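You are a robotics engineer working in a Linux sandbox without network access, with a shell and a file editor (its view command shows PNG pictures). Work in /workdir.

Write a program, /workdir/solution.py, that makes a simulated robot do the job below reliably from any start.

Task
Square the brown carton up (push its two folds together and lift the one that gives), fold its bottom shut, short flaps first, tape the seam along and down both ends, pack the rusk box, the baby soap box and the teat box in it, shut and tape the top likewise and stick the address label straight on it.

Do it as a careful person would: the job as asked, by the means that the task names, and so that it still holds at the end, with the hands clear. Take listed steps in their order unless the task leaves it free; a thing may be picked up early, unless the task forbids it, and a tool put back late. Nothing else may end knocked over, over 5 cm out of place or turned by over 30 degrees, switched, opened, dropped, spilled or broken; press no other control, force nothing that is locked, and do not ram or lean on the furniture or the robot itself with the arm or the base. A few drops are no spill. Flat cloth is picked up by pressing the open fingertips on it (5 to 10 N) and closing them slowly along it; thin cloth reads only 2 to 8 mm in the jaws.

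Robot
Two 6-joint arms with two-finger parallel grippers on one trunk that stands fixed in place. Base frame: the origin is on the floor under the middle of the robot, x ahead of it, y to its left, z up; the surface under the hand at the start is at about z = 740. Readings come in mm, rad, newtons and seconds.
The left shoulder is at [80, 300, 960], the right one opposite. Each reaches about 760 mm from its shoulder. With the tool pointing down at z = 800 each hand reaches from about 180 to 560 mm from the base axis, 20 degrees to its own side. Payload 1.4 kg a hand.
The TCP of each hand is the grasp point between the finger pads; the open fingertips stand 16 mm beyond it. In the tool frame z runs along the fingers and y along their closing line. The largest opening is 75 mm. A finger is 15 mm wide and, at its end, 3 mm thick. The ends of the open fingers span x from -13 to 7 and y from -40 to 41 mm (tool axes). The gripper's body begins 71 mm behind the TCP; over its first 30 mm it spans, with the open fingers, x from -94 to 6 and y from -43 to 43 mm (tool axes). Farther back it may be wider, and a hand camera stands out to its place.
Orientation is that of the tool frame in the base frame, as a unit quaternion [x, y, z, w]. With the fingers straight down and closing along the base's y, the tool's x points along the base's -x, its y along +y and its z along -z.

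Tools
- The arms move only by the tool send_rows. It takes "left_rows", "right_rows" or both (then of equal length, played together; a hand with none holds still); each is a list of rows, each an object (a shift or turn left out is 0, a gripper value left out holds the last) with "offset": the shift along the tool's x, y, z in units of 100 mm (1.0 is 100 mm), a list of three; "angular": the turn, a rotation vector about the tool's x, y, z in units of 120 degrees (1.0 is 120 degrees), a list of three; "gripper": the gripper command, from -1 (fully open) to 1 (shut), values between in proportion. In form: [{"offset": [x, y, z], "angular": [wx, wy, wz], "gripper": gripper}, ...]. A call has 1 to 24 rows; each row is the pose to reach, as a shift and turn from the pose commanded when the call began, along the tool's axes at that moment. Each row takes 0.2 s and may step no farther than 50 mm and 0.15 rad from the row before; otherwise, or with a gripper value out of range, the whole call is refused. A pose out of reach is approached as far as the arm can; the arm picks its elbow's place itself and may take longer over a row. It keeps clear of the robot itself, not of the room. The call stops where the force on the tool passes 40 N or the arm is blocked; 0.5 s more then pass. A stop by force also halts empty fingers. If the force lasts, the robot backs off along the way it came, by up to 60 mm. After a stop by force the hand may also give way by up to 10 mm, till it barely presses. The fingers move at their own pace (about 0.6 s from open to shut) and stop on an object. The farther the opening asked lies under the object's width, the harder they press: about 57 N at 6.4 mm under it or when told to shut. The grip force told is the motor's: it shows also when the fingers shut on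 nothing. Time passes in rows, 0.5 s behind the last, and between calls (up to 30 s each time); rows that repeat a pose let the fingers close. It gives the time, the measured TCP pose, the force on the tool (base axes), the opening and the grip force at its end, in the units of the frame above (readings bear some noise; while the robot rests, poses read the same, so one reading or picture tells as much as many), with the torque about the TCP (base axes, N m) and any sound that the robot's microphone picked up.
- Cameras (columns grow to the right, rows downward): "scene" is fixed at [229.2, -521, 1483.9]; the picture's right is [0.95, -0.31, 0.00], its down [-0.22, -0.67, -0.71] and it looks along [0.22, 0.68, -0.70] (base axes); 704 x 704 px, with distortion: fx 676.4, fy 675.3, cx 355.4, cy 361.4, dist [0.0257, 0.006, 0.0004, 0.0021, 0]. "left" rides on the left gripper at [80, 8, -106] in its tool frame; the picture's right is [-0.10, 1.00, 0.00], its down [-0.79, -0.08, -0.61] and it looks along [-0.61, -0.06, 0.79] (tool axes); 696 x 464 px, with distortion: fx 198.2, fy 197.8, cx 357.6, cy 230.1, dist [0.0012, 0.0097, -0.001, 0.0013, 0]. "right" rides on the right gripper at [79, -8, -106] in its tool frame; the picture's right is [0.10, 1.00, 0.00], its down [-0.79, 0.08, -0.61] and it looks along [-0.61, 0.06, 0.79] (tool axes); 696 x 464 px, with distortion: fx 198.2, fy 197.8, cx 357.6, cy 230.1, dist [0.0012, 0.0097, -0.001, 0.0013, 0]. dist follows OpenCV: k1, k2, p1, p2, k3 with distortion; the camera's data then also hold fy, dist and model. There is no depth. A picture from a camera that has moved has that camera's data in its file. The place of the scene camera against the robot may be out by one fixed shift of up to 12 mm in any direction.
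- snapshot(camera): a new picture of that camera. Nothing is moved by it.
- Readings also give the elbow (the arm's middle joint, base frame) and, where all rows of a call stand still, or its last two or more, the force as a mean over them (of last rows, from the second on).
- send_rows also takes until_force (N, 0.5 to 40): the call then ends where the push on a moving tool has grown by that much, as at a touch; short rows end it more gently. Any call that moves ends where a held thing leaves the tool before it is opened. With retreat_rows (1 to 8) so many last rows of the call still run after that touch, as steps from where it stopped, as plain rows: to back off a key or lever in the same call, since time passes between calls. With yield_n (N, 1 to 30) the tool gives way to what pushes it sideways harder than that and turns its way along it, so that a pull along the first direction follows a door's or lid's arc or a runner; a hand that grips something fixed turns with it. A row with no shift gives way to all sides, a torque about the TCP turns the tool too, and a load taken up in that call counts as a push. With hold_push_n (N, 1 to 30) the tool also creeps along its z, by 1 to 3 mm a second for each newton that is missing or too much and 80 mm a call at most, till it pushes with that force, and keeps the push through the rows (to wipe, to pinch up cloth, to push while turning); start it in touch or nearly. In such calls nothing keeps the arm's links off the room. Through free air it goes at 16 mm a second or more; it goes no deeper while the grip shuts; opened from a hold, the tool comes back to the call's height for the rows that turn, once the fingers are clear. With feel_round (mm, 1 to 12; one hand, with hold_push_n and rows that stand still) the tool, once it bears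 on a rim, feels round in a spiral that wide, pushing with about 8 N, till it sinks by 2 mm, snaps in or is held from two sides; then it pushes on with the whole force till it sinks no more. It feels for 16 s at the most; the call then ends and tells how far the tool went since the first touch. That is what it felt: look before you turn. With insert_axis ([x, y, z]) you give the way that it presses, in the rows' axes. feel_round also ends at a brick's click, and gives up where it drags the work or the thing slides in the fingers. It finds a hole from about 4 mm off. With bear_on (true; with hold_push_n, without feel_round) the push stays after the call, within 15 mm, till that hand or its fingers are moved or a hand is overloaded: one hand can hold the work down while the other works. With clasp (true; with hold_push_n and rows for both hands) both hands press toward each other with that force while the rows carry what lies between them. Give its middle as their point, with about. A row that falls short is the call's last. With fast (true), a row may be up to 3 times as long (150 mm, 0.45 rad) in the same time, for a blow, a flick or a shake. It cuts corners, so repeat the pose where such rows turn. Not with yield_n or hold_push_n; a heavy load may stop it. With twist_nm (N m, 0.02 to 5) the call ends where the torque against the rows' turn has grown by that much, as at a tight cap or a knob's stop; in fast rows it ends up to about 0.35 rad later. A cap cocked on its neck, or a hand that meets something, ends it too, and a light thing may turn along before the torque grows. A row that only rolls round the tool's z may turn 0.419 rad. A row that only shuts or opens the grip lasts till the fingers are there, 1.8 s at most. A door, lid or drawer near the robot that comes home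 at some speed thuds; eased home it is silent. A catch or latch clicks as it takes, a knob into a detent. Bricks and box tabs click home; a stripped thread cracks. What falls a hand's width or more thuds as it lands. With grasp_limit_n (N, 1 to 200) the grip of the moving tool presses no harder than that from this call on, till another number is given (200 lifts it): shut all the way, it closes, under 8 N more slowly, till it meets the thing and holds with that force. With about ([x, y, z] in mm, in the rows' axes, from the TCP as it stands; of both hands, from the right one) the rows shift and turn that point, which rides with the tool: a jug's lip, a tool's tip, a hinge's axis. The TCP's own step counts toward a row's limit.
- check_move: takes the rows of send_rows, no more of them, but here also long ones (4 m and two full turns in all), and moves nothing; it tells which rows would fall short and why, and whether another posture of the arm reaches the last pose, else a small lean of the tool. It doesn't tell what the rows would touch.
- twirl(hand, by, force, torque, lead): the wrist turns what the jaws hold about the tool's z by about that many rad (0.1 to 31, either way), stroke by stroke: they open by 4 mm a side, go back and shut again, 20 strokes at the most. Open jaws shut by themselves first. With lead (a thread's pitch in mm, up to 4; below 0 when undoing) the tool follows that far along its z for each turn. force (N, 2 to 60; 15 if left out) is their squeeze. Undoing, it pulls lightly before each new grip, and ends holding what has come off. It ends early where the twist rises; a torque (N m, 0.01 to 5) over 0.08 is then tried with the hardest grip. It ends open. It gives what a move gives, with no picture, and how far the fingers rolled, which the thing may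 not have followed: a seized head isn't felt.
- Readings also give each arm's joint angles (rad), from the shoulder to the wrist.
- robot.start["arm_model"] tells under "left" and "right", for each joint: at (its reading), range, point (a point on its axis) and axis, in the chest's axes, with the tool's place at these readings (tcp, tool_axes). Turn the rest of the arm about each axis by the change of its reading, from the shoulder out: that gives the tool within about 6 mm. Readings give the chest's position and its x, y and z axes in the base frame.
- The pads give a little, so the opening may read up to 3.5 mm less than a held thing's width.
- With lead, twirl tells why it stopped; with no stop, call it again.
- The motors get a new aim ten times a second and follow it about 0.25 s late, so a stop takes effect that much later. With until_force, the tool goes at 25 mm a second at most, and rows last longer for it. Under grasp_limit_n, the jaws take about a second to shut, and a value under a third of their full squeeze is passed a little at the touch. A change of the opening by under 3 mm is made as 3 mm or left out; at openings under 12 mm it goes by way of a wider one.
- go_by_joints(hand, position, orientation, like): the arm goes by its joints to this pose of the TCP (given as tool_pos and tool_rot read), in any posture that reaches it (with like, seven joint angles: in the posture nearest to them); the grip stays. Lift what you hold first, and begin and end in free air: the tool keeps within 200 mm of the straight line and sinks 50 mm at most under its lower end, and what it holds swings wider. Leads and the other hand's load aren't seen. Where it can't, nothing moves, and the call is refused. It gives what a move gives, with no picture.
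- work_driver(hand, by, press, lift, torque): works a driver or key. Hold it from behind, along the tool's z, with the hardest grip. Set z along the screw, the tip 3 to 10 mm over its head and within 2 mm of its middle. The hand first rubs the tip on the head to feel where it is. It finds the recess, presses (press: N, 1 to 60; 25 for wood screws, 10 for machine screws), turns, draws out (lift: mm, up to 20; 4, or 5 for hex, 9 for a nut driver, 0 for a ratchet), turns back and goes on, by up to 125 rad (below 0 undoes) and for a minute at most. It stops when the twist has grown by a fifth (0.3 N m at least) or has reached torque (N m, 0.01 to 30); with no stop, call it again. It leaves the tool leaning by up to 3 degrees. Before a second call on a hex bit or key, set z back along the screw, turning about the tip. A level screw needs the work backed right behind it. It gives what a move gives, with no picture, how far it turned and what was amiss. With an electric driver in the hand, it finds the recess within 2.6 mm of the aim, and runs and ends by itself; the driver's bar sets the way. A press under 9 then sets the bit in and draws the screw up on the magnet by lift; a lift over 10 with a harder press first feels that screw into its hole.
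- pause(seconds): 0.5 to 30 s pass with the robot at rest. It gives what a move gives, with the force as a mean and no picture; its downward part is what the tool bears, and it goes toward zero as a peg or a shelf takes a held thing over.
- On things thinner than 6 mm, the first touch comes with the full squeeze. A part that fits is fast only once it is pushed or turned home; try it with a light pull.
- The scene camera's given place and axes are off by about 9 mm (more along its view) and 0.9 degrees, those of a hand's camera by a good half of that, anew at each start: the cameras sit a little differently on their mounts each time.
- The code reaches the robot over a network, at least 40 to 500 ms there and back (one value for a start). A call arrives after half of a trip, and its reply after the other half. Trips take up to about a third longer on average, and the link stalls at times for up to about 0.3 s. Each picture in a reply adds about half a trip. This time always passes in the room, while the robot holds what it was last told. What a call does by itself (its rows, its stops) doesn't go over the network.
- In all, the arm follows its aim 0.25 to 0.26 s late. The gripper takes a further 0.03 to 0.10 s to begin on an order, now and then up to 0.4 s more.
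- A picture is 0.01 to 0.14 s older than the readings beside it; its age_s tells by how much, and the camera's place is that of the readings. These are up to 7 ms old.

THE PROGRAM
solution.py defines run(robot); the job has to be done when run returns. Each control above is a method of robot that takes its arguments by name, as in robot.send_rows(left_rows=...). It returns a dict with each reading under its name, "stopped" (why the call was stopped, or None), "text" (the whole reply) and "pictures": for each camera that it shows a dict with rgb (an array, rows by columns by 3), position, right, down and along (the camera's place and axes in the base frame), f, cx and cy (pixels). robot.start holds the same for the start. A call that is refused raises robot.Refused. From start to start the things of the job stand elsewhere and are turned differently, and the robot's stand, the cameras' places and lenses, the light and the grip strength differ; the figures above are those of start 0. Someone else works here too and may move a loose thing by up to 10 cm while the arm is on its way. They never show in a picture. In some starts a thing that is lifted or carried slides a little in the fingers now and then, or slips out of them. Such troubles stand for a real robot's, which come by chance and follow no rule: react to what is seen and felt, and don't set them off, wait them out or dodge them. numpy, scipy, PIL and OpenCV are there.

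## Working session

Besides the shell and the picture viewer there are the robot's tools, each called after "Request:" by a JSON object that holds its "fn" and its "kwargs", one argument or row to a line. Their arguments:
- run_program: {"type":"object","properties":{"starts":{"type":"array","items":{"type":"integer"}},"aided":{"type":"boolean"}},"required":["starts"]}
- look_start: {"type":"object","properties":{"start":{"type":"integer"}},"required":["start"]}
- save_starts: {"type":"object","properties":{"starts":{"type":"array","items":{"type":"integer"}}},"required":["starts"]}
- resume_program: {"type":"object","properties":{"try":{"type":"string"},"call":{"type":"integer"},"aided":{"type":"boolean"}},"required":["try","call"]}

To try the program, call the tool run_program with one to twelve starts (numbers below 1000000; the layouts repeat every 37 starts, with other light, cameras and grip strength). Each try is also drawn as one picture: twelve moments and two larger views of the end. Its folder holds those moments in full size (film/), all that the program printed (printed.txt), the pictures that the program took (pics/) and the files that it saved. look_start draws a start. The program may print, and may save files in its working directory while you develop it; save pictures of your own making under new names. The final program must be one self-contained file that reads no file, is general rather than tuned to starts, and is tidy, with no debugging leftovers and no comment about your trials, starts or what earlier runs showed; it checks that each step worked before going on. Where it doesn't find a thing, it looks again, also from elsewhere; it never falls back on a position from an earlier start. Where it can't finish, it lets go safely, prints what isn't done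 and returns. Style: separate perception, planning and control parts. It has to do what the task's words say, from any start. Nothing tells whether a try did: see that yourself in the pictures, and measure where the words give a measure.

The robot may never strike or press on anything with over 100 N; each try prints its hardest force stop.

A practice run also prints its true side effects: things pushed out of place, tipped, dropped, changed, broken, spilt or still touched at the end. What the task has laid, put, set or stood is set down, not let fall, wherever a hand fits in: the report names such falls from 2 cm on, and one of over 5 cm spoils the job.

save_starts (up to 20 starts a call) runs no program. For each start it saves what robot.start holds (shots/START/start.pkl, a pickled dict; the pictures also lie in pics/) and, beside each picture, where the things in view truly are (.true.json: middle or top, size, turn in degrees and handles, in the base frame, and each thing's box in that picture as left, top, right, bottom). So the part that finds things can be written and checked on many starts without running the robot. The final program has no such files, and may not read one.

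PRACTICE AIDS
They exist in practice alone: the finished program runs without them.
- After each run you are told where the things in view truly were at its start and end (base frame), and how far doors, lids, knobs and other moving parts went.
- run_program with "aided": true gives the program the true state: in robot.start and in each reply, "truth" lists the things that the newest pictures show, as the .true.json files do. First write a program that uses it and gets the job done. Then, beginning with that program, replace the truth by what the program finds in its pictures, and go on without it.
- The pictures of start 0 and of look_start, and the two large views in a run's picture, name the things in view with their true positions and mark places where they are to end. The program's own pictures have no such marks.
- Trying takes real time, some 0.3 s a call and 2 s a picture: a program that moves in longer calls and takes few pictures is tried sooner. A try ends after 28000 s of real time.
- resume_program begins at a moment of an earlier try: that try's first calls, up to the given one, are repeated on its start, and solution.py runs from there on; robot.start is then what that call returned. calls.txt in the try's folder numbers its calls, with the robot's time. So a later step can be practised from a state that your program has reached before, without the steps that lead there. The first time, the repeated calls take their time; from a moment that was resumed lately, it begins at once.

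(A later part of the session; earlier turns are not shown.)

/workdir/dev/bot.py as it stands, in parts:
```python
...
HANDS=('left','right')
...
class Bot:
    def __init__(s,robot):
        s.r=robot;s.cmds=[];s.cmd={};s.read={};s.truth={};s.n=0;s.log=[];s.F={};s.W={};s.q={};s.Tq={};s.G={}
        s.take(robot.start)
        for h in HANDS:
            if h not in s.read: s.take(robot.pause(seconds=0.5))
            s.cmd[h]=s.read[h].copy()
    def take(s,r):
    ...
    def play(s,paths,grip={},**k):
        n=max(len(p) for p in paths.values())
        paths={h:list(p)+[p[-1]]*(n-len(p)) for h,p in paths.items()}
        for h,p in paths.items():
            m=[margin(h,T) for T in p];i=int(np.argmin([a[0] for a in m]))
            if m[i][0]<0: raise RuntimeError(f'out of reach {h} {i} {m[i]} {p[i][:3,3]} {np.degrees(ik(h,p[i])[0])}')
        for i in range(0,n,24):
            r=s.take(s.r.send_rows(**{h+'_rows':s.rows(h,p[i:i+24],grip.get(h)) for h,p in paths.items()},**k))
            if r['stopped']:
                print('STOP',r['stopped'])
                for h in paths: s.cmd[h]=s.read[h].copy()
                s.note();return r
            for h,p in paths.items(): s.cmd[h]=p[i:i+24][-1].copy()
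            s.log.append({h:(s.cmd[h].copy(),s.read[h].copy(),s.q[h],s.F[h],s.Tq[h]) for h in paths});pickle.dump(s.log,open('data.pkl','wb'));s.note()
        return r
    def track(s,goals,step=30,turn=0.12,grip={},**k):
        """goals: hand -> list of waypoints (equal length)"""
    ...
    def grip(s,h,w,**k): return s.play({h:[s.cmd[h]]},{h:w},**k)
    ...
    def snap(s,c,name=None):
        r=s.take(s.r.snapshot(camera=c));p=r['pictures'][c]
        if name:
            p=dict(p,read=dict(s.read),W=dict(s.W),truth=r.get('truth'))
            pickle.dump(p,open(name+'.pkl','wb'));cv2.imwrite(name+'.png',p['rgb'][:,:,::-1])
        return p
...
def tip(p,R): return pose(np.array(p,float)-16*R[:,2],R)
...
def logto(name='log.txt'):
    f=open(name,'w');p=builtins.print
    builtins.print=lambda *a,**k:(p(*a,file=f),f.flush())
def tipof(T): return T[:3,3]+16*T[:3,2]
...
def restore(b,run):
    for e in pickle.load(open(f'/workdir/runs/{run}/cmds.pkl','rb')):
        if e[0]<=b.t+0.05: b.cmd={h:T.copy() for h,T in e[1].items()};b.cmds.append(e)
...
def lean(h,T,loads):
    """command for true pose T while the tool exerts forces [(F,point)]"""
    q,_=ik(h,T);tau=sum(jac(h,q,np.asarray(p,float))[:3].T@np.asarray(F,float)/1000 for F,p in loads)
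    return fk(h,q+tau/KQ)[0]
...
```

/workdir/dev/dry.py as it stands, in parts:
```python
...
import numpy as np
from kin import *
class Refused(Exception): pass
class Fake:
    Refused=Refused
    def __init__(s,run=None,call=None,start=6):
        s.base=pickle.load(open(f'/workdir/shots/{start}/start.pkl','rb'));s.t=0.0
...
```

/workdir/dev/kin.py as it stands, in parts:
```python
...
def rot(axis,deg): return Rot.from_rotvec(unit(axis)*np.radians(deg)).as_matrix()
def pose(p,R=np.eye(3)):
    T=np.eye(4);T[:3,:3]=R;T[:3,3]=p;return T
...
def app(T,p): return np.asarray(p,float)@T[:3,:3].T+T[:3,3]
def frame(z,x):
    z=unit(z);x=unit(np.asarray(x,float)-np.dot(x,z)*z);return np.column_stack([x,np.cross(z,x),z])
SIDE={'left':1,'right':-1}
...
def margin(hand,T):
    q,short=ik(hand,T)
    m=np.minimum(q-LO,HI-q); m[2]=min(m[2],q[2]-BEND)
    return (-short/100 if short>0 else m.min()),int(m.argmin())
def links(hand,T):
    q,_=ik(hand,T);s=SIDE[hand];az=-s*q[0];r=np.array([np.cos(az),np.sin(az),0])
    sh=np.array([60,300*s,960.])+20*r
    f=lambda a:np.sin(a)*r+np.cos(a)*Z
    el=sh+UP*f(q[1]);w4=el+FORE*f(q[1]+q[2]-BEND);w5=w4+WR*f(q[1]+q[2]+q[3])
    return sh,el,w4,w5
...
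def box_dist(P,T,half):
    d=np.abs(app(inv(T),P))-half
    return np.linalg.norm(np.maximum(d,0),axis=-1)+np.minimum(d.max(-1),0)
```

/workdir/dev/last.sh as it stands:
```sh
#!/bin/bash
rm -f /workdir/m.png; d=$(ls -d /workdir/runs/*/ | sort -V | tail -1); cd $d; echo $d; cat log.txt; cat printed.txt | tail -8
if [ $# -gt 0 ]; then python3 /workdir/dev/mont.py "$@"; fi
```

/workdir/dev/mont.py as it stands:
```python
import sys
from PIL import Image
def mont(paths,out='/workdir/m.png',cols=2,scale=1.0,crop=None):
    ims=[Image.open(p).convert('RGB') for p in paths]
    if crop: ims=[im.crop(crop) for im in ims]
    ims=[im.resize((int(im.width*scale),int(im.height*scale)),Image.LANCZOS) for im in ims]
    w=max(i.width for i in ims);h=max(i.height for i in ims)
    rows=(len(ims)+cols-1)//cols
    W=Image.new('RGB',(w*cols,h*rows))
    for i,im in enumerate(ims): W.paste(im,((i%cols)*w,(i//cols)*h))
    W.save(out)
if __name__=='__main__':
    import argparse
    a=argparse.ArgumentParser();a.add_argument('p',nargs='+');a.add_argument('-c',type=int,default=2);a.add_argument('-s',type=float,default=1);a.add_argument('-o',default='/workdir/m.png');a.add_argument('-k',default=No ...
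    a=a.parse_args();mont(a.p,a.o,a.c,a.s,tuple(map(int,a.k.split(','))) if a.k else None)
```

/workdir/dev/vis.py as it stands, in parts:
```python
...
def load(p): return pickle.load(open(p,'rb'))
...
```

Request:
{"fn": "resume_program", "kwargs": {
  "try": "runs/014_start6",
  "call": 23,
  "aided": true
}}

```text
start 6: the program ran to its end; ended at 98 s after 26 calls; force stops 0; side effects: tape gun is still touched; picture: runs/019_start6/film.png
truly, at the start (base frame, mm): brown carton middle [386.0, -45.0, 742.0], turned -90.0 degrees; rusk box middle [286.0, 178.0, 760.0], turned -86.0 degrees; brown carton inside top [341.0, -45.0, 818.0], turned -90.0 degrees; baby soap box middle [391.0, 177.0, 756.0], turned -88.0 degrees; teat box middle [388.0, 361.0, 760.0], turned -171.0 degrees; address label middle [520.0, 190.0, 815.0], turned -90.0 degrees; brown carton left bottom flap middle [301.0, -10.0, 748.0], turned to 0.0 degrees (shut 90.0, open 0.0); brown carton front bottom flap middle [297.0, -45.0, 742.0], turned to 0.0 degrees (shut 90.0, open 0.0); brown carton left wall middle [386.0, -10.0, 748.0], turned to 2.0 degrees (shut 90.0, open 0.0); brown carton back bottom flap middle [297.0, -195.0, 751.0], turned to 0.0 degrees (shut 90.0, open 0.0); brown carton back wall middle [386.0, -195.0, 751.0], turned to 178.0 degrees (shut 90.0, open 0.0); brown carton left top flap middle [471.0, -10.0, 748.0], turned to 0.0 degrees (shut 90.0, open 0.0); brown carton right bottom flap middle [301.0, -230.0, 744.0], turned to -0.0 degrees (shut 90.0, open 0.0); brown carton front top flap middle [475.0, -45.0, 742.0], turned to 0.0 degrees (shut 90.0, open 0.0); brown carton right wall middle [386.0, -230.0, 744.0], turned to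 2.0 degrees (shut 90.0, open 0.0); label feeder middle [546.0, 190.0, 777.0], turned -90.0 degrees
truly, at the end (base frame, mm): brown carton middle [386.0, -45.0, 742.0], turned -90.0 degrees; rusk box middle [286.0, 178.0, 760.0], turned -86.0 degrees; brown carton inside top [341.0, -45.0, 818.0], turned -90.0 degrees; baby soap box middle [391.0, 177.0, 756.0], turned -88.0 degrees; teat box middle [388.0, 361.0, 760.0], turned -171.0 degrees; address label middle [520.0, 190.0, 815.0], turned -90.0 degrees; blue tape gun middle [468.0, -10.0, 878.0], turned 179.0 degrees; brown carton left wall middle [386.0, -10.0, 748.0], turned to 2.0 degrees (shut 90.0, open 0.0); brown carton left bottom flap middle [301.0, -10.0, 748.0], turned to 0.0 degrees (shut 90.0, open 0.0); brown carton front bottom flap middle [297.0, -45.0, 742.0], turned to 0.0 degrees (shut 90.0, open 0.0); brown carton left top flap middle [471.0, -10.0, 748.0], turned to 0.0 degrees (shut 90.0, open 0.0); brown carton front top flap middle [475.0, -45.0, 742.0], turned to 0.0 degrees (shut 90.0, open 0.0); label feeder middle [546.0, 190.0, 777.0], turned -90.0 degrees; brown carton back top flap middle [475.0, -195.0, 751.0], turned to 0.0 degrees (shut 90.0, open 0.0); brown carton back wall middle [386.0, -195.0, 751.0], turned to 178.0 degrees (shut 90.0, open 0.0); carton leaflet middle [736.0, -66.0, 873.0], turned -88.0 degrees
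truly, parts that move: brown carton left bottom flap turns from 90 (shut) to 0 (open) degrees: 0 at the start, 0 to 0 on the way, 0 at the end; brown carton front bottom flap turns from 90 (shut) to 0 (open) degrees: 0 at the start, 0 to 0 on the way, 0 at the end; brown carton left wall turns from 90 (shut) to 0 (open) degrees: 2 at the start, 2 to 2 on the way, 2 at the end; brown carton back bottom flap turns from 90 (shut) to 0 (open) degrees: 0 at the start, 0 to 0 on the way, 0 at the end; brown carton back wall turns from 90 (shut) to 0 (open) degrees: 178 at the start, 178 to 178 on the way, 178 at the end; brown carton left top flap turns from 90 (shut) to 0 (open) degrees: 0 at the start, 0 to 0 on the way, 0 at the end; brown carton right bottom flap turns from 90 (shut) to 0 (open) degrees: -0 at the start, -0 to -0 on the way, -0 at the end; brown carton front top flap turns from 90 (shut) to 0 (open) degrees: 0 at the start, 0 to 0 on the way, 0 at the end
```

```bash
cd /workdir; dev/last.sh p0.png q0.png r0.png p1.png q1.png r1.png p2.png q2.png r2.png -c 3 -s 1.2 -k 180,0,540,280
```

```text
/workdir/runs/019_start6/
[54] air roller [393.9  -9.5 807.3] nose [  0.2   0.2 -57.3] axis [ -0.6 -57.3  -0.2] F [-6.4 -1.9 -3.1] tq [-4.3 -1.8 -1.2] true-read [ 2.6  1.5 -9.4] [ 7.8  1.6 -8.1] []
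[58] 0 roller [384.3 -12.  766.7] nose [ -2.5  -0.5 -57.2] axis [ -0.  -57.3   0.5] F [-2.1 -1.3 10.3] tq [ 0.3 -0.5 -5.3] true-read [ 2.7  1.8 -7.6] [ 7.5  2.  -6.9] []
[61] 0 roller [353.2 -10.4 767.7] nose [ -0.8   0.  -57.3] axis [ -0.6 -57.3   0. ] F [4.4 0.4 4.7] tq [ 5.4 -0.7 -5.3] true-read [ 4.8 -0.1 -8.1] [ 9.4 -0.3 -7. ] []
[66] up roller [345.2 -11.  800.3] nose [ -0.2  -0.2 -57.3] axis [ -0.2 -57.3   0.2] F [ 1.1  0.  -3.3] tq [-8.1 -0.4 -0. ] true-read [  3.3  -0.4 -10.1] [ 8.8  0.2 -8.8] []
[65.5]  bb=0 bt=0 bw=178 fb=0 ft=0 lb=0 lt=0 lw=2 rw=2 brown carton:[386.0, -45.0, 742.0] y-90.0 t0 blue tape gun:[396.0, -11.0, 931.0] y-177.0 t90
[72] -25 roller [395.   -8.  772.5] nose [ 24.6   0.6 -51.7] axis [  0.6 -57.3  -0.4] F [-3.2 -3.  11. ] tq [14.4  1.4  3.2] true-read [ 5.3  1.2 -8. ] [ 8.8  1.3 -5.3] []
[76] -25 roller [365.2  -8.5 773.6] nose [ 26.3   0.5 -50.9] axis [ -0.1 -57.3  -0.7] F [3.3 0.2 4.5] tq [16.7  0.4  6.9] true-read [ 7.9 -0.8 -8.4] [10.  -0.  -6.9] []
[81] up roller [343.  -11.5 798.5] nose [ 23.7  -0.2 -52.1] axis [ -0.2 -57.3   0.2] F [-0.1 -0.5 -9.7] tq [-8.5 -0.3 -3. ] true-read [  5.7  -1.  -12.3] [  8.9  -0.5 -10.6] []
[80.6]  bb=0 bw=178 fb=0 ft=0 lb=0 lt=0 lw=2 rb=-0 brown carton:[386.0, -45.0, 742.0] y-90.0 t0 blue tape gun:[333.0, -13.0, 933.0] y-3.0 t89
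[90] 35 roller [403.1  -9.2 758.7] nose [-30.3   0.2 -48.6] axis [ -0.4 -57.3   0.1] F [-5.7 -0.8  4.6] tq [-4.9 -1.1 -6.3] true-read [ 2.3  3.9 -5.5] [ 7.   3.1 -6.9] []
[93] 35 roller [360.2 -11.3 758.4] nose [-31.5  -0.1 -47.8] axis [ -0.2 -57.3   0.2] F [6.2 0.6 0.5] tq [-5.8 -0.4 -8.2] true-read [ 2.9  1.3 -5.3] [ 8.5  0.1 -7.8] []
[97] up roller [345.5 -11.2 796.2] nose [-32.6  -0.1 -47.1] axis [ -0.1 -57.3   0.2] F [ 6.7  1.2 -7.9] tq [-3.1  0.1  3.7] true-read [ 3.5  1.1 -7.3] [ 8.   0.9 -8.9] []
[97.1]  bt=0 bw=178 fb=0 ft=0 lb=0 lt=0 lw=2 brown carton:[386.0, -45.0, 742.0] y-90.0 t0 blue tape gun:[468.0, -10.0, 878.0] y179.0 t90
```

View /workdir/m.png

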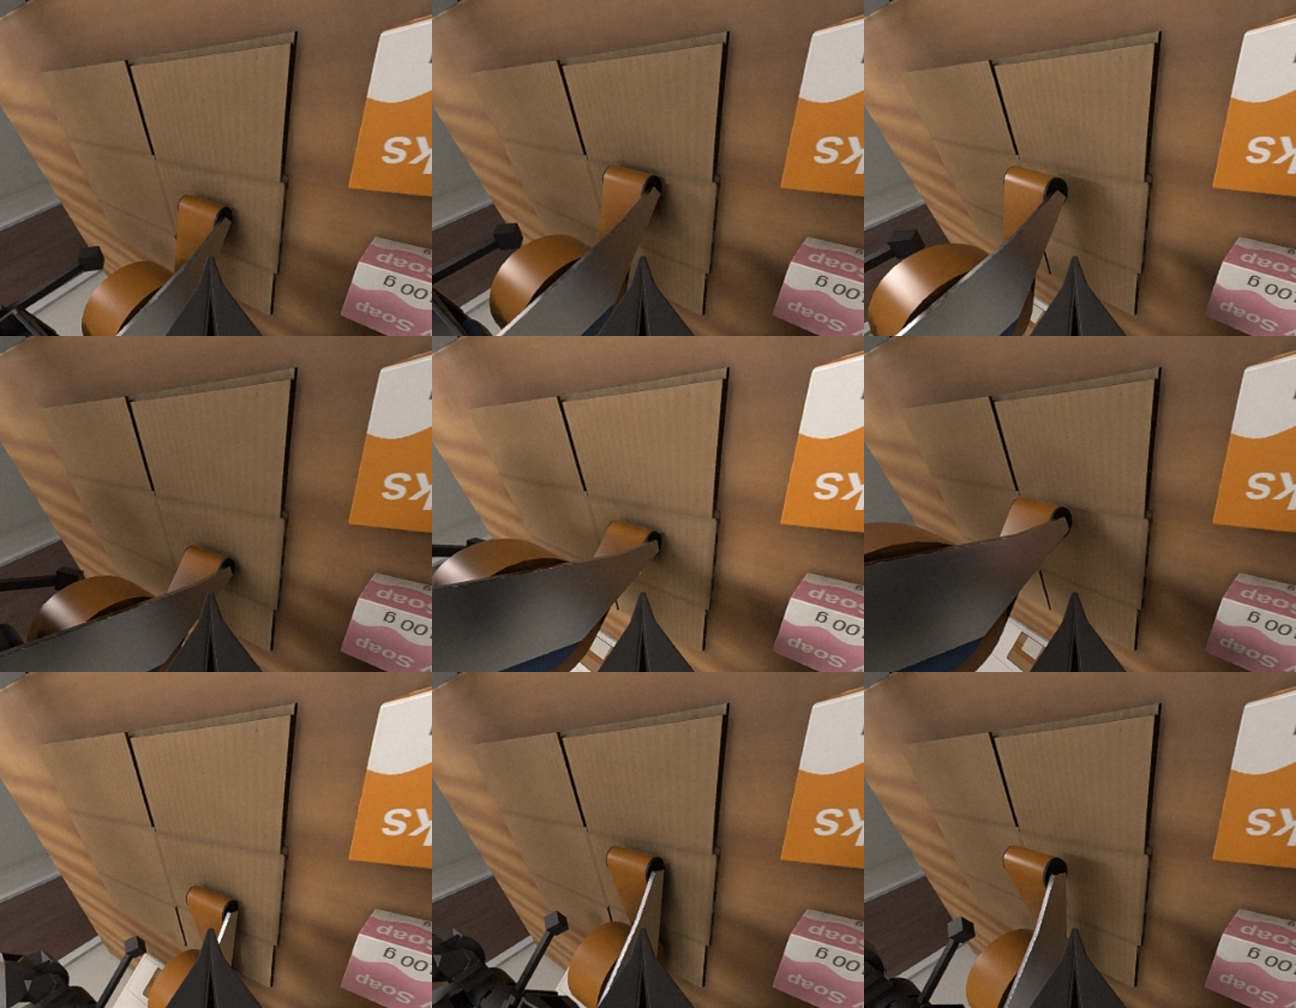

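```bash
cd /workdir; cat runs/013_start6/log.txt | tail -5; cat runs/013_start6/calls.txt | tail -4; python3 - <<'E'
import pickle
p=pickle.load(open('runs/013_start6/r1.pkl','rb'))
for t in p['truth']:
    if 'carton' in t['name']: print({k:v for k,v in t.items() if k not in('box','handles','moves','shut_open')})
E
cat > /tmp/o.py <<'E'
import sys; sys.path.insert(0,'/workdir/dev')
from bot import *
def clasp(h,c,pitch,phi,flip=1):
    s=SIDE[h];d=rot(Y,pitch)@Z;n=-s*Y
    z=np.cos(np.radians(phi))*n+np.sin(np.radians(phi))*d
    return tip(np.array(c)+s*113.5*Y,frame(z,-flip*d))
for cx,cy in ((386,-45),(386,-80),(436,0),(486,55),(486,-45)):
  for phi in (25,35,45):
    out=[]
    for p0 in (90,100,110,120,130,140):
        m=min(margin(h,clasp(h,(cx,cy,818+f*60),p0+90*f,phi)) for h in HANDS for f in np.linspace(0,1,7))
        out.append('%d:%.2f/%d'%(p0,*m))
    print(cx,cy,phi,out)
E
python3 /tmp/o.py
```

```text
[85] 90 | R tip[ 368.1 -143.8  903.4] e[0.1 2.2 0.4] F[ 2.7  1.3 -1.4] | bw=93.7 lw=86.3 rw=86.3 [390.0, -45.0, 742.0] y-92.0 t0
[88] 80 | R tip[ 368.  -174.7  918.8] e[ 0.   2.5 -1.4] F[ 4.3  0.7 -0.9] | bw=94.3 lw=85.7 rw=85.7 [390.0, -45.0, 742.0] y-92.0 t0
[100] wait | R tip[ 368.4 -216.6  949.8] e[ 0.4  0.6 -0.5] F[-0.2  0.2 -2.3] | bw=94.3 lw=85.7 rw=85.7 [390.0, -45.0, 742.0] y-92.0 t0
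[111] wait | R tip[ 368.4 -216.6  949.8] e[ 0.4  0.6 -0.5] F[-0.1  0.3 -2.2] | bw=94.3 lw=85.7 rw=85.7 [390.0, -45.0, 742.0] y-92.0 t0
[122] wait | R tip[ 368.4 -216.6  949.8] e[ 0.4  0.6 -0.5] F[-0.1  0.2 -2.2] | bw=94.3 lw=85.7 rw=85.7 [390.0, -45.0, 742.0] y-92.0 t0
53 89.4 s snapshot
54 100.5 s pause
55 111.4 s pause
56 122.3 s pause
{'name': 'brown carton', 'centre': [390.0, -45.0, 742.0], 'size': [220.0, 101.0, 4.0], 'yaw': -92.0, 'tilt': 0, 'foot_top_z': [740.0, 743.0]}
{'name': 'brown carton right wall', 'centre': [386.0, -162.0, 818.0], 'axis': [-1.0, 0.03, 0.0], 'pivot': [386.0, -155.0, 743.0], 'now': 85.7}
{'name': 'brown carton left bottom flap', 'centre': [308.0, 64.0, 819.0], 'axis': [0.0, -0.07, 1.0], 'pivot': [346.0, 63.0, 819.0], 'now': 0.0}
{'name': 'brown carton right bottom flap', 'centre': [301.0, -160.0, 818.0], 'axis': [0.0, 0.07, -1.0], 'pivot': [339.0, -161.0, 818.0], 'now': -0.0}
{'name': 'brown carton back wall', 'centre': [389.0, -56.0, 895.0], 'axis': [-1.0, 0.03, 0.0], 'pivot': [386.0, -166.0, 893.0], 'now': 94.3}
{'name': 'brown carton right top flap', 'centre': [471.0, -165.0, 818.0], 'axis': [0.0, -0.07, 1.0], 'pivot': [433.0, -164.0, 818.0], 'now': -0.0}
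{'name': 'brown carton left wall', 'centre': [393.0, 61.0, 819.0], 'axis': [-1.0, 0.03, 0.0], 'pivot': [393.0, 54.0, 893.0], 'now': 85.7}
{'name': 'brown carton back bottom flap', 'centre': [300.0, -53.0, 895.0], 'axis': [-0.03, -1.0, 0.0], 'pivot': [339.0, -55.0, 895.0], 'now': 0.0}
{'name': 'brown carton back top flap', 'centre': [478.0, -59.0, 895.0], 'axis': [0.03, 1.0, 0.0], 'pivot': [440.0, -58.0, 895.0], 'now': -0.5}
{'name': 'brown carton left top flap', 'centre': [478.0, 58.0, 819.0], 'axis': [0.0, 0.07, -1.0], 'pivot': [440.0, 60.0, 819.0], 'now': 1.3}
{'name': 'brown carton front bottom flap', 'centre': [301.0, -42.0, 743.0], 'axis': [0.03, 1.0, 0.0], 'pivot': [339.0, -44.0, 742.0], 'now': 1.3}
386 -45 25 ['90:-0.45/3', '100:-0.28/3', '110:-0.09/3', '120:0.11/3', '130:0.09/3', '140:-0.05/3']
386 -45 35 ['90:-0.60/3', '100:-0.39/3', '110:-0.16/3', '120:0.08/3', '130:0.05/3', '140:-0.11/3']
386 -45 45 ['90:-0.75/3', '100:-0.49/3', '110:-0.23/3', '120:0.06/3', '130:-0.01/3', '140:-0.19/3']
386 -80 25 ['90:-0.42/3', '100:-0.27/3', '110:-0.10/3', '120:-0.10/5', '130:-0.10/5', '140:-0.14/3']
386 -80 35 ['90:-0.57/3', '100:-0.36/3', '110:-0.16/3', '120:0.02/5', '130:-0.04/3', '140:-0.19/3']
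386 -80 45 ['90:-0.72/3', '100:-0.43/3', '110:-0.19/3', '120:0.06/5', '130:-0.08/3', '140:-0.25/3']
436 0 25 ['90:-0.26/3', '100:-0.04/3', '110:0.19/3', '120:0.33/3', '130:0.12/3', '140:-0.07/3']
436 0 35 ['90:-0.38/3', '100:-0.16/3', '110:0.10/3', '120:0.23/3', '130:0.01/3', '140:-0.20/3']
436 0 45 ['90:-0.50/3', '100:-0.27/3', '110:0.01/3', '120:0.13/3', '130:-0.11/3', '140:-0.35/3']
486 55 25 ['90:-0.05/3', '100:0.12/3', '110:0.08/3', '120:-0.11/3', '130:-0.31/3', '140:-0.50/3']
486 55 35 ['90:-0.17/3', '100:0.03/3', '110:0.08/3', '120:-0.16/3', '130:-0.41/3', '140:-0.42/3']
486 55 45 ['90:-0.29/3', '100:-0.05/3', '110:0.04/3', '120:-0.24/3', '130:-0.06/3', '140:-0.39/3']
486 -45 25 ['90:-0.06/3', '100:0.12/3', '110:0.13/3', '120:-0.07/3', '130:-0.27/3', '140:-0.47/3']
486 -45 35 ['90:-0.18/3', '100:0.03/3', '110:0.12/3', '120:-0.12/3', '130:-0.38/3', '140:-0.44/3']
486 -45 45 ['90:-0.30/3', '100:-0.05/3', '110:0.07/3', '120:-0.21/3', '130:-0.04/3', '140:-0.36/3']
```

```bash
cd /workdir; cat >> dev/bot.py <<'E'
def put(p,R,at=(0,0,16)): return pose(np.array(p,float)-R@np.array(at,float),R)
def clog(b,tag='',snap=None,cam='scene'):
    if snap: b.snap(cam,snap)
    T={t['name'].replace('brown carton ',''):t for t in (b.last.get('truth') or [])}
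    ab=lambda k:''.join(w[0] for w in k.split()[:2])
    c=T.get('brown carton')
    print(f'[{b.t:.0f}] {tag}',*[f"{h[0].upper()}e{np.round(tipof(b.read[h])-tipof(b.cmd[h])).astype(int)}" for h in HANDS],*[f"{ab(k)}={T[k]['now']:.0f}" for k in sorted(T) if 'flap' in k or k=='left wall'],(f"{[int(v) for v in c['centre']]} y{c['yaw']:.0f} t{c['tilt']}" if c else ''))
E
cat > solution.py <<'E'
import sys; sys.path.insert(0,'/workdir/dev')
from bot import *
def clasp(h,c,pitch,gapv=0,F=0,phi=30):
    s=SIDE[h];d=rot(Y,pitch)@Z;n=-s*Y
    z=np.cos(np.radians(phi))*n+np.sin(np.radians(phi))*d
    p=np.array(c,float)+s*(113.5+gapv)*Y
    return lean(h,put(p,frame(z,-d),(7,0,16)),[(F*n,p)])
def run(robot):
    logto();b=Bot(robot);restore(b,'013_start6')
    c=np.array([392,-50,822.]);p0=122
    b.track({h:[clasp(h,c+[0,0,130],165,70),clasp(h,c+[0,0,40],p0+10,40),clasp(h,c,p0,15)] for h in HANDS},grip={h:75 for h in HANDS});clog(b,'pre','a0')
    b.track({h:clasp(h,c,p0,0,5) for h in HANDS},step=3);clog(b,'squeeze','a1')
    e=np.array([415,-50,870.])
    def mid(f):
        a=np.radians(90*f);m=c+(e-c)*f;m[2]=744+127*np.sin(a)+78.5*np.cos(a)+14;return m
    b.track({h:[clasp(h,mid(f),p0+90*f,0,5) for f in np.linspace(0,.5,5)] for h in HANDS},step=10,turn=.06);clog(b,'half','a2')
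    b.track({h:[clasp(h,mid(f),p0+90*f,0,5) for f in np.linspace(.5,1,5)] for h in HANDS},step=10,turn=.06);clog(b,'turned','a3')
    b.track({h:clasp(h,e,p0+90,0,5) for h in HANDS},step=3);clog(b,'down')
    b.track({h:clasp(h,e,p0+90,25) for h in HANDS},step=5);clog(b,'free','a4')
E
python3 dev/dry.py 013_start6 53
```

```text
dry ok t 111 lowest margin 0.059
```

Request:
{"fn": "resume_program", "kwargs": {
  "try": "runs/013_start6",
  "call": 53,
  "aided": true
}}

```text
start 6: the program ran to its end; ended at 114 s after 11 calls; force stops 0; side effects: carton back top is still touched; picture: runs/020_start6/film.png
truly, at the start (base frame, mm): brown carton middle [386.0, -45.0, 742.0], turned -90.0 degrees; rusk box middle [286.0, 178.0, 760.0], turned -86.0 degrees; brown carton inside top [341.0, -45.0, 818.0], turned -90.0 degrees; baby soap box middle [391.0, 177.0, 756.0], turned -88.0 degrees; teat box middle [388.0, 361.0, 760.0], turned -171.0 degrees; address label middle [520.0, 190.0, 815.0], turned -90.0 degrees; brown carton left bottom flap middle [301.0, -10.0, 748.0], turned to 0.0 degrees (shut 90.0, open 0.0); brown carton front bottom flap middle [297.0, -45.0, 742.0], turned to 0.0 degrees (shut 90.0, open 0.0); brown carton left wall middle [386.0, -10.0, 748.0], turned to 2.0 degrees (shut 90.0, open 0.0); brown carton back bottom flap middle [297.0, -195.0, 751.0], turned to 0.0 degrees (shut 90.0, open 0.0); brown carton back wall middle [386.0, -195.0, 751.0], turned to 178.0 degrees (shut 90.0, open 0.0); brown carton left top flap middle [471.0, -10.0, 748.0], turned to 0.0 degrees (shut 90.0, open 0.0); brown carton right bottom flap middle [301.0, -230.0, 744.0], turned to -0.0 degrees (shut 90.0, open 0.0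); brown carton front top flap middle [475.0, -45.0, 742.0], turned to 0.0 degrees (shut 90.0, open 0.0); brown carton right wall middle [386.0, -230.0, 744.0], turned to 2.0 degrees (shut 90.0, open 0.0); label feeder middle [546.0, 190.0, 777.0], turned -90.0 degrees
truly, at the end (base frame, mm): brown carton middle [367.0, 27.0, 755.0], turned -87.0 degrees; rusk box middle [281.0, 194.0, 760.0], turned -86.0 degrees; brown carton inside top [323.0, 15.0, 831.0], turned -87.0 degrees; baby soap box middle [403.0, 186.0, 756.0], turned -93.0 degrees; teat box middle [388.0, 361.0, 760.0], turned -171.0 degrees; address label middle [520.0, 190.0, 815.0], turned -90.0 degrees; brown carton left top flap middle [449.0, 82.0, 817.0], turned to 1.3 degrees (shut 90.0, open 0.0); brown carton left wall middle [364.0, 78.0, 818.0], turned to 44.6 degrees (shut 90.0, open 0.0); brown carton right wall middle [377.0, -143.0, 788.0], turned to 44.6 degrees (shut 90.0, open 0.0); brown carton right top flap middle [462.0, -138.0, 787.0], turned to -0.7 degrees (shut 90.0, open 0.0); brown carton back wall middle [374.0, -92.0, 850.0], turned to 135.4 degrees (shut 90.0, open 0.0); brown carton back top flap middle [463.0, -86.0, 849.0], turned to 1.7 degrees (shut 90.0, open 0.0); brown carton front top flap middle [456.0, 32.0, 756.0], turned to 1.0 degrees (shut 90.0, open 0.0); brown carton left bottom flap middle [279.0, 72.0, 817.0], turned to 0.8 degrees (shut 90.0, open 0.0); brown carton back bottom flap middle [285.0, -97.0, 850.0], turned to 0.0 degrees (shut 90.0, open 0.0); label feeder middle [546.0, 190.0, 777.0], turned -90.0 degrees
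truly, parts that move: brown carton left bottom flap turns from 90 (shut) to 0 (open) degrees: 0 at the start, 0 to 0.8 on the way, 0.8 at the end; brown carton front bottom flap turns from 90 (shut) to 0 (open) degrees: 0 at the start, 0 to 1.3 on the way, 1.3 at the end; brown carton left wall turns from 90 (shut) to 0 (open) degrees: 2 at the start, 2 to 135 on the way, 44.6 at the end; brown carton back bottom flap turns from 90 (shut) to 0 (open) degrees: 0 at the start, 0 to 0 on the way, 0 at the end; brown carton back wall turns from 90 (shut) to 0 (open) degrees: 178 at the start, 45 to 178 on the way, 135.4 at the end; brown carton left top flap turns from 90 (shut) to 0 (open) degrees: 0 at the start, 0 to 7.4 on the way, 1.3 at the end; brown carton right bottom flap turns from 90 (shut) to 0 (open) degrees: -0 at the start, -0 to -0 on the way, -0 at the end; brown carton front top flap turns from 90 (shut) to 0 (open) degrees: 0 at the start, 0 to 4.4 on the way, 1 at the end
```

```bash
cd /workdir; dev/last.sh a1.png a2.png a4.png -c 3 -s 0.65
```

```text
/workdir/runs/020_start6/
[95] pre Le[ 5 -2 26] Re[0 1 2] bb=0 bt=-0 ft=0 lb=0 lt=1 lw=86 rb=-0 rt=-0 [390, -45, 742] y-92 t0
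[98] squeeze Le[12  3 22] Re[ 3 -2  1] bb=0 bt=-0 ft=0 lb=0 lt=1 lw=89 rb=-0 rt=-0 [391, -49, 742] y-92 t0
[103] half Le[1 1 0] Re[0 0 0] bb=0 bt=-0 ft=1 lb=0 lt=1 lw=74 rb=-0 rt=-0 [386, -32, 758] y-89 t9
[108] turned Le[ 0  1 -1] Re[13  4 30] bb=0 bt=9 ft=4 lb=0 lt=1 lw=73 rb=-0 rt=-0 [383, -21, 746] y-90 t4
[111] down Le[1 2 1] Re[15  4 44] bb=0 bt=10 ft=4 lb=0 lt=1 lw=73 rb=-0 rt=-0 [383, -21, 746] y-90 t4
[113] free Le[ 1 -1  2] Re[1 1 3] bb=0 bt=2 ft=1 lb=1 lt=1 lw=45 rb=-0 rt=-1 [367, 27, 755] y-87 t7
```

View /workdir/m.png

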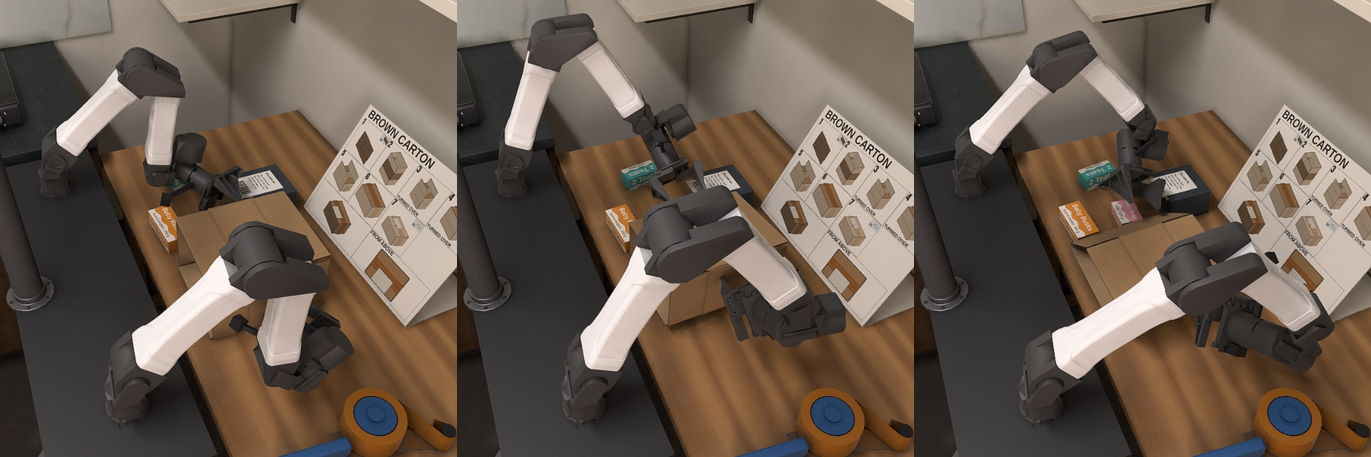

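```bash
cd /workdir; python3 - <<'E'
import json,glob
seen={}
for s in range(37):
    for f in glob.glob(f'shots/{s}/pics/*.true.json'):
        for t in json.load(open(f))['things']:
            seen.setdefault(t['name'],{})[s]=t
print({k:len(v) for k,v in seen.items() if 'flap' not in k and 'wall' not in k})
import numpy as np
for name in ('carton leaflet','blue tape gun'):
  for s,t in sorted(seen.get(name,{}).items()):
    c=seen['brown carton'].get(s)
    if not c: continue
    a=np.radians(round((c['yaw']+90)/45)*45);d=np.array(t['centre'][:2])-c['centre'][:2];R=np.array([[np.cos(a),np.sin(a)],[-np.sin(a),np.cos(a)]])
    print(name[:4],s,c['centre'][:2],(R@d).round(),round(t['yaw']-np.degrees(a)),t['size'],end=' | ')
  print()
E
```

```text
{'brown carton': 34, 'rusk box': 37, 'brown carton inside': 37, 'baby soap box': 37, 'teat box': 37, 'address label': 37, 'carton leaflet': 3, 'label feeder': 17, 'cooktop dial': 2, 'electric cooktop': 1}
cart 1 [312.0, -163.0] [364. -73.] -89 [420.0, 193.0, 265.0] | cart 15 [312.0, -163.0] [362. -51.] -91 [420.0, 193.0, 265.0] | cart 18 [312.0, -163.0] [352. -98.] -89 [420.0, 193.0, 265.0] | 
```

```bash
cd /workdir; python3 dev/mont.py shots/1/pics/000_scene.png shots/15/pics/000_scene.png shots/3/pics/000_scene.png shots/9/pics/000_scene.png shots/20/pics/000_scene.png shots/27/pics/000_scene.png -c 3 -s 0.62
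```

```text
(no output)
```

View /workdir/m.png

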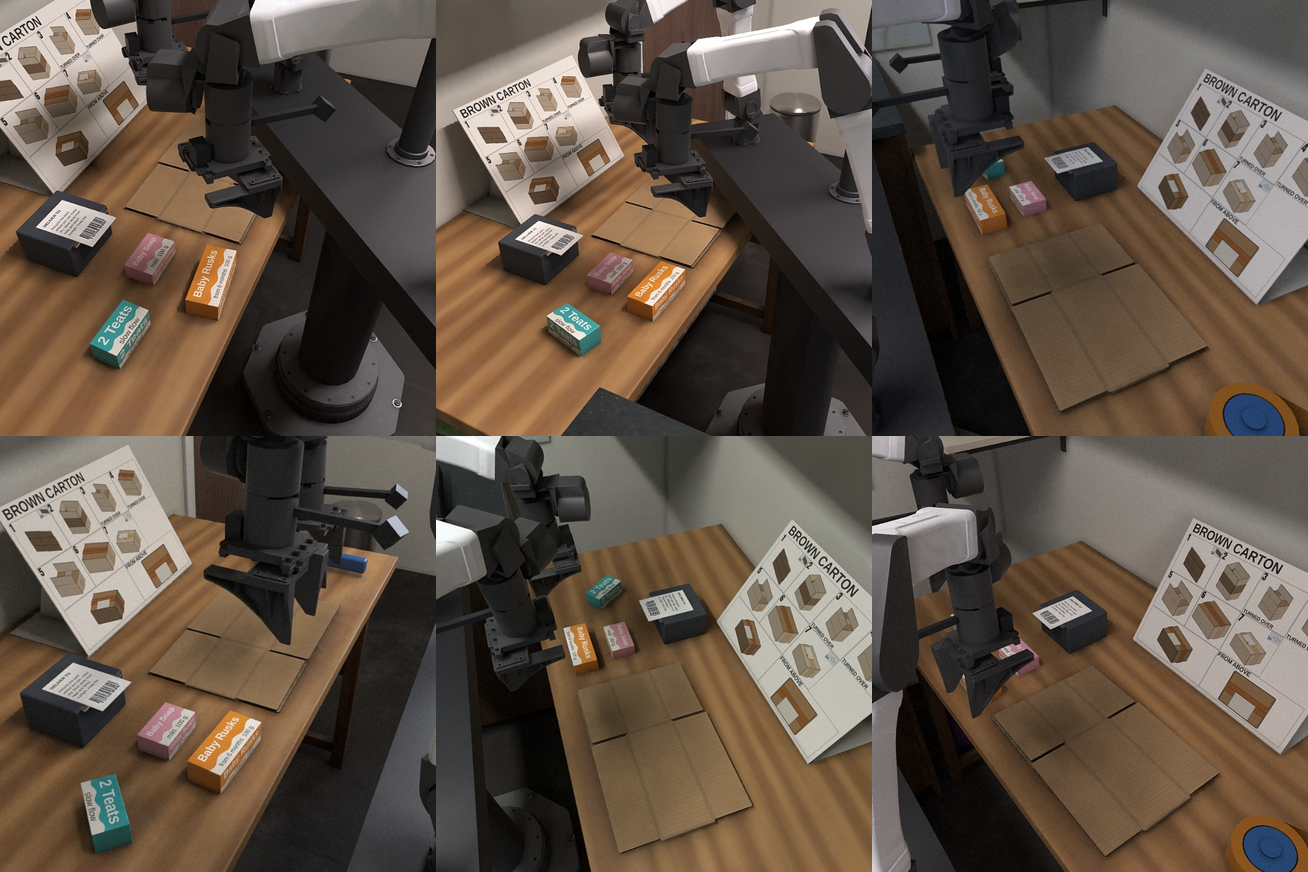

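```bash
cd /workdir; cat > dev/world.py <<'E'
import numpy as np
from kin import *
def hand_balls(w):
    P=[]
    for z,hy,x0 in ((15,1.5,-8),(5,3.5,-13),(-10,6.5,-20),(-25,12,-33),(-40,18,-52),(-55,24,-78),(-70,24,-94)):
        for sy in (-1,1):
            for x in np.linspace(x0,7,2 if z>-20 else 4): P+=[(x,sy*(w/2+hy),z,0),(x,sy*w/2,z,0)]
    for z in (-71,-101):
        for x in np.linspace(-94,6,5):
            for y in np.linspace(-50,50,5): P.append((x,y,z,0))
    for z in (-120,-145,-170): P.append((-44,0,z,35))
    P.append((-95,0,-166,33))
    for x in (10,35,60): P.append((x,0,-125+x/6,6))
    P.append((84,0,-112,20))
    return np.array(P,float)
def arm_balls(h,T,w,held=None):
    B=hand_balls(w)
    if held is not None: B=np.vstack([B,held])
    B=np.c_[app(T,B[:,:3]),B[:,3]];sh,el,w4,w5=links(h,T)
    A=[(*(a+(b-a)*f),r) for a,b,r,n in ((sh,el,45,7),(el,w4,40,8),(w4,w5,40,3)) for f in np.linspace(0,1,n)]
    return np.vstack([B,A])
def box(c,size,yaw=0): return pose(c,rot(Z,yaw)),np.array(size,float)/2
def gun_balls():
    P=[(x,-17,0,17) for x in np.linspace(-137,-20,6)]
    for z in (-27,27):
        P+=[(38+52*np.cos(a),11+52*np.sin(a),z,0) for a in np.arange(12)*np.pi/6]+[(38,11,z,0),(130,-25,z,0),(90,-40,z,0),(-40,-25,-27,0),(-40,15,-27,0)]
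    P+=[(141.5,-50.5,z,12) for z in (-14,0,14)]
    return np.array(P,float)
HL,HW,HH,CARD,FLAP=110,75,50.5,3.5,76
def flap_frame(C,side,end,deg):
    """side: outward normal in the carton frame (+-x short, +-y long); end +1 top, -1 bottom. y along the flap from hinge, z outer normal"""
    n=np.array(side,float);short=abs(n[0])>.5;a=np.radians(deg)
    o=n*((HL if short else HW)+CARD/2)+Z*end*(HH-(CARD if short else 0))
    y=end*Z*np.cos(a)-n*np.sin(a);z=n*np.cos(a)+end*Z*np.sin(a)
    return C@pose(o,np.column_stack([np.cross(y,z),y,z]))
def carton_boxes(C,top=(0,0),bottom=(0,0)):
    out={}
    for nm,n in (('+x',X),('-x',-X),('+y',Y),('-y',-Y)):
        short=abs(n[0])>.5;w=HW if short else HL
        out['wall'+nm]=(C@pose(n*((HL if short else HW)+CARD/2)),np.array([CARD/2,w,HH] if short else [w,CARD/2,HH]))
        for e,en,ang in ((1,'t',top),(-1,'b',bottom)):
            out[en+'flap'+nm]=(flap_frame(C,n,e,ang[0 if short else 1])@pose((0,FLAP/2,0)),np.array([w-2,FLAP/2,CARD/2]))
    return out
def room6():
    return dict(table=box((525,0,690),(600,1300,100)),rusk=box((286,178,760),(125,55,40),-86),soap=box((391,177,756),(85,55,32),-88),teat=box((388,361,760),(90,48,40),9),
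        feeder=box((546,190,777),(118,120,75)),label=box((520,190,815),(114,76,1)),leaflet=(pose((712,-66,872),rot(Y,28)),np.array([3,210,150.])),platform=box((0,0,880),(260,800,40)))
def nearest(B,obst,skip_arm=('platform',)):
    return {k:(box_dist(B[:-18,:3],*v)-B[:-18,3]).min() if k in skip_arm else (box_dist(B[:,:3],*v)-B[:,3]).min() for k,v in obst.items()}
def apart(A,B): return (np.linalg.norm(A[:,None,:3]-B[None,:,:3],axis=2)-A[:,None,3]-B[None,:,3]).min()
E
python3 - <<'E'
s=open('/workdir/dev/bot.py').read()
s=s.replace("from kin import *\n","from kin import *\nfrom world import *\nimport sys\nDRY=os.getcwd().startswith('/tmp/dry')\n",1)
s=s.replace("        s.take(robot.start)\n","        s.obst=room6();s.held={h:None for h in HANDS}\n        s.take(robot.start)\n",1)
s=s.replace("        for i in range(0,n,24):\n","""        if DRY:
            worst={}
            for i in range(n):
                B={h:arm_balls(h,paths[h][i] if h in paths else s.cmd[h],max(s.W[h] if i<3 else 0,grip.get(h,s.W[h])),s.held[h]) for h in HANDS}
                d={'arms':apart(B['left'],B['right'])-15}
                for h in paths: d.update({h[0]+':'+k:v for k,v in nearest(B[h],s.obst).items()})
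                for k,v in d.items(): worst[k]=min(worst.get(k,99),v)
            w={k:round(v) for k,v in worst.items() if v<10};m=min(margin(h,T)[0] for h,p in paths.items() for T in p)
            if w or m<.05:
                f=sys._getframe()
                while not f.f_code.co_filename.endswith('solution.py'): f=f.f_back
                sys.stdout.write(f'line {f.f_lineno} m{m:.2f} {w}\\n')
        for i in range(0,n,24):
""",1)
open('/workdir/dev/bot.py','w').write(s)
E
python3 dev/dry.py 013_start6 53
```

```text
line 11 m0.22 {'l:table': 6, 'l:soap': -15, 'r:table': 6}
    try: runpy.run_path('/workdir/solution.py')['run'](f);P('dry ok t',round(f.t),'lowest margin',round(f.low,3))
  File "/workdir/solution.py", line 11, in run
TypeError: __main__.Fake.send_rows() argument after ** must be a mapping, not str
```

```bash
cd /workdir; sed -i 's/for k,v in d.items(): worst\[k\]=min(worst.get(k,99),v)/for kk,v in d.items(): worst[kk]=min(worst.get(kk,99),v)/' dev/bot.py
cat > /tmp/o.py <<'E'
import sys; sys.path.insert(0,'/workdir/dev')
from bot import *
import itertools
def clasp(h,C,off,p0,phi,roll):
    # C: world-aligned at start
    s=SIDE[h];d=rot(Y,p0)@Z;n=-s*Y
    z=np.cos(np.radians(phi))*n+np.sin(np.radians(phi))*d
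    R=frame(z,-d)@rot(Z,s*roll)
    return C@put(np.array(off)+s*113.5*Y,R)
O=room6();O={k:O[k] for k in ('table','rusk','soap','feeder','label','platform')}
C0=pose((0,0,0),np.column_stack([Y,Z,X]))
res=[]
for cy,phi,p0,roll in itertools.product((-100,),(25,35,45,55),(110,120,130),(-90,-60,-30,0,30,60,90)):
    m=9;cl=99;who=''
    for f in np.linspace(0,1,5):
        a=np.radians(90*f);C=pose((420,cy,744+127*np.sin(a)+78.5*np.cos(a)),rot(Y,90*f))
        ob=dict(O,**carton_boxes(C@C0))
        for h in HANDS:
            T=clasp(h,C,(-15,0,0),p0,phi,roll);m=min(m,margin(h,T)[0])
            B=arm_balls(h,T,0);B=B[np.r_[np.where(hand_balls(0)[:,2]<-20)[0],len(B)-18:len(B)]]
            for k,v in nearest(B,ob).items():
                if v<cl: cl=v;who=h[0]+k
    res.append((min(m*150,cl),cy,phi,p0,roll,round(m,2),round(cl),who))
for r in sorted(res,reverse=True)[:12]: print(r[1:])
E
python3 /tmp/o.py
```

```text
(-100, 55, 110, 30, np.float64(0.06), 14, 'lbflap+x')
(-100, 45, 110, 60, np.float64(0.04), 19, 'rbflap-x')
(-100, 35, 110, 30, np.float64(0.04), 23, 'llabel')
(-100, 45, 110, 30, np.float64(0.03), 20, 'lwall+x')
(-100, 25, 110, 30, np.float64(0.03), 13, 'llabel')
(-100, 55, 110, 60, np.float64(0.02), 12, 'lbflap+x')
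(-100, 35, 110, 60, np.float64(0.03), 3, 'lrusk')
(-100, 55, 110, 90, np.float64(-0.01), 8, 'lrusk')
(-100, 35, 110, 0, np.float64(-0.05), -3, 'lsoap')
(-100, 35, 120, 0, np.float64(-0.05), -4, 'lsoap')
(-100, 55, 110, 0, np.float64(-0.05), 9, 'lsoap')
(-100, 45, 110, 90, np.float64(-0.0), -8, 'lrusk')
```

```bash
cd /workdir; cat > solution.py <<'E'
import sys; sys.path.insert(0,'/workdir/dev')
from bot import *
def clasp(h,c,pitch,gapv=0,F=0,phi=50,roll=60):
    s=SIDE[h];d=rot(Y,pitch)@Z;n=-s*Y
    z=np.cos(np.radians(phi))*n+np.sin(np.radians(phi))*d
    p=np.array(c,float)+s*(113.5+gapv)*Y
    return lean(h,put(p,frame(z,-d)@rot(Z,s*roll)),[(F*n,p)])
def run(robot):
    logto();b=Bot(robot);restore(b,'013_start6')
    c=np.array([358,-50,825.]);p0=140
    b.track({h:[clasp(h,c+[0,0,110],165,60),clasp(h,c+[0,0,40],p0+10,30),clasp(h,c,p0,15)] for h in HANDS},grip={h:0 for h in HANDS});clog(b,'pre','a0')
    b.track({h:clasp(h,c,p0,0,5) for h in HANDS},step=3);clog(b,'squeeze','a1')
    c[1]-=30
    for dz in (20,50,80):
        b.track({h:clasp(h,c+[0,0,dz],p0,0,5) for h in HANDS},step=8);clog(b,dz)
    b.snap('scene','a2')
    for p in (160,180,200):
        b.track({h:clasp(h,c+[0,0,90],p,0,5) for h in HANDS},step=8,turn=.06);clog(b,p)
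    b.snap('scene','a3')
E
python3 dev/dry.py 013_start6 53
```

```text
dry ok t 108 lowest margin 0.156
```

Request:
{"fn": "resume_program", "kwargs": {
  "try": "runs/013_start6",
  "call": 53,
  "aided": true
}}

```text
start 6: the program ran to its end; ended at 110 s after 12 calls; force stops 0; side effects: none; picture: runs/021_start6/film.png
truly, at the start (base frame, mm): brown carton middle [386.0, -45.0, 742.0], turned -90.0 degrees; rusk box middle [286.0, 178.0, 760.0], turned -86.0 degrees; brown carton inside top [341.0, -45.0, 818.0], turned -90.0 degrees; baby soap box middle [391.0, 177.0, 756.0], turned -88.0 degrees; teat box middle [388.0, 361.0, 760.0], turned -171.0 degrees; address label middle [520.0, 190.0, 815.0], turned -90.0 degrees; brown carton left bottom flap middle [301.0, -10.0, 748.0], turned to 0.0 degrees (shut 90.0, open 0.0); brown carton front bottom flap middle [297.0, -45.0, 742.0], turned to 0.0 degrees (shut 90.0, open 0.0); brown carton left wall middle [386.0, -10.0, 748.0], turned to 2.0 degrees (shut 90.0, open 0.0); brown carton back bottom flap middle [297.0, -195.0, 751.0], turned to 0.0 degrees (shut 90.0, open 0.0); brown carton back wall middle [386.0, -195.0, 751.0], turned to 178.0 degrees (shut 90.0, open 0.0); brown carton left top flap middle [471.0, -10.0, 748.0], turned to 0.0 degrees (shut 90.0, open 0.0); brown carton right bottom flap middle [301.0, -230.0, 744.0], turned to -0.0 degrees (shut 90.0, open 0.0); brown carton front top flap middle [475.0, -45.0, 742.0], turned to 0.0 degrees (shut 90.0, open 0.0); brown carton right wall middle [386.0, -230.0, 744.0], turned to 2.0 degrees (shut 90.0, open 0.0); label feeder middle [546.0, 190.0, 777.0], turned -90.0 degrees
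truly, at the end (base frame, mm): brown carton middle [385.0, -47.0, 742.0], turned -94.0 degrees; rusk box middle [286.0, 178.0, 760.0], turned -86.0 degrees; baby soap box middle [391.0, 177.0, 756.0], turned -88.0 degrees; teat box middle [388.0, 361.0, 760.0], turned -171.0 degrees; address label middle [520.0, 190.0, 815.0], turned -90.0 degrees; brown carton left wall middle [391.0, 48.0, 817.0], turned to 77.5 degrees (shut 90.0, open 0.0); brown carton right wall middle [377.0, -175.0, 817.0], turned to 77.5 degrees (shut 90.0, open 0.0); brown carton back wall middle [383.0, -79.0, 892.0], turned to 102.5 degrees (shut 90.0, open 0.0); brown carton left bottom flap middle [306.0, 54.0, 817.0], turned to 0.0 degrees (shut 90.0, open 0.0); brown carton back bottom flap middle [294.0, -74.0, 892.0], turned to 0.0 degrees (shut 90.0, open 0.0); brown carton right bottom flap middle [292.0, -170.0, 816.0], turned to -0.0 degrees (shut 90.0, open 0.0); brown carton right top flap middle [462.0, -180.0, 816.0], turned to -0.0 degrees (shut 90.0, open 0.0); brown carton left top flap middle [476.0, 42.0, 817.0], turned to 1.3 degrees (shut 90.0, open 0.0); brown carton back top flap middle [472.0, -85.0, 892.0], turned to -0.4 degrees (shut 90.0, open 0.0); brown carton front bottom flap middle [296.0, -42.0, 742.0], turned to 1.1 degrees (shut 90.0, open 0.0); brown carton front top flap middle [474.0, -53.0, 742.0], turned to 0.2 degrees (shut 90.0, open 0.0)
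truly, parts that move: brown carton left bottom flap turns from 90 (shut) to 0 (open) degrees: 0 at the start, 0 to 0 on the way, 0 at the end; brown carton front bottom flap turns from 90 (shut) to 0 (open) degrees: 0 at the start, 0 to 1.3 on the way, 1.1 at the end; brown carton left wall turns from 90 (shut) to 0 (open) degrees: 2 at the start, 2 to 85.7 on the way, 77.5 at the end; brown carton back bottom flap turns from 90 (shut) to 0 (open) degrees: 0 at the start, 0 to 0 on the way, 0 at the end; brown carton back wall turns from 90 (shut) to 0 (open) degrees: 178 at the start, 94.3 to 178 on the way, 102.5 at the end; brown carton left top flap turns from 90 (shut) to 0 (open) degrees: 0 at the start, 0 to 1.3 on the way, 1.3 at the end; brown carton right bottom flap turns from 90 (shut) to 0 (open) degrees: -0 at the start, -0 to -0 on the way, -0 at the end; brown carton front top flap turns from 90 (shut) to 0 (open) degrees: 0 at the start, 0 to 0.2 on the way, 0.2 at the end
```

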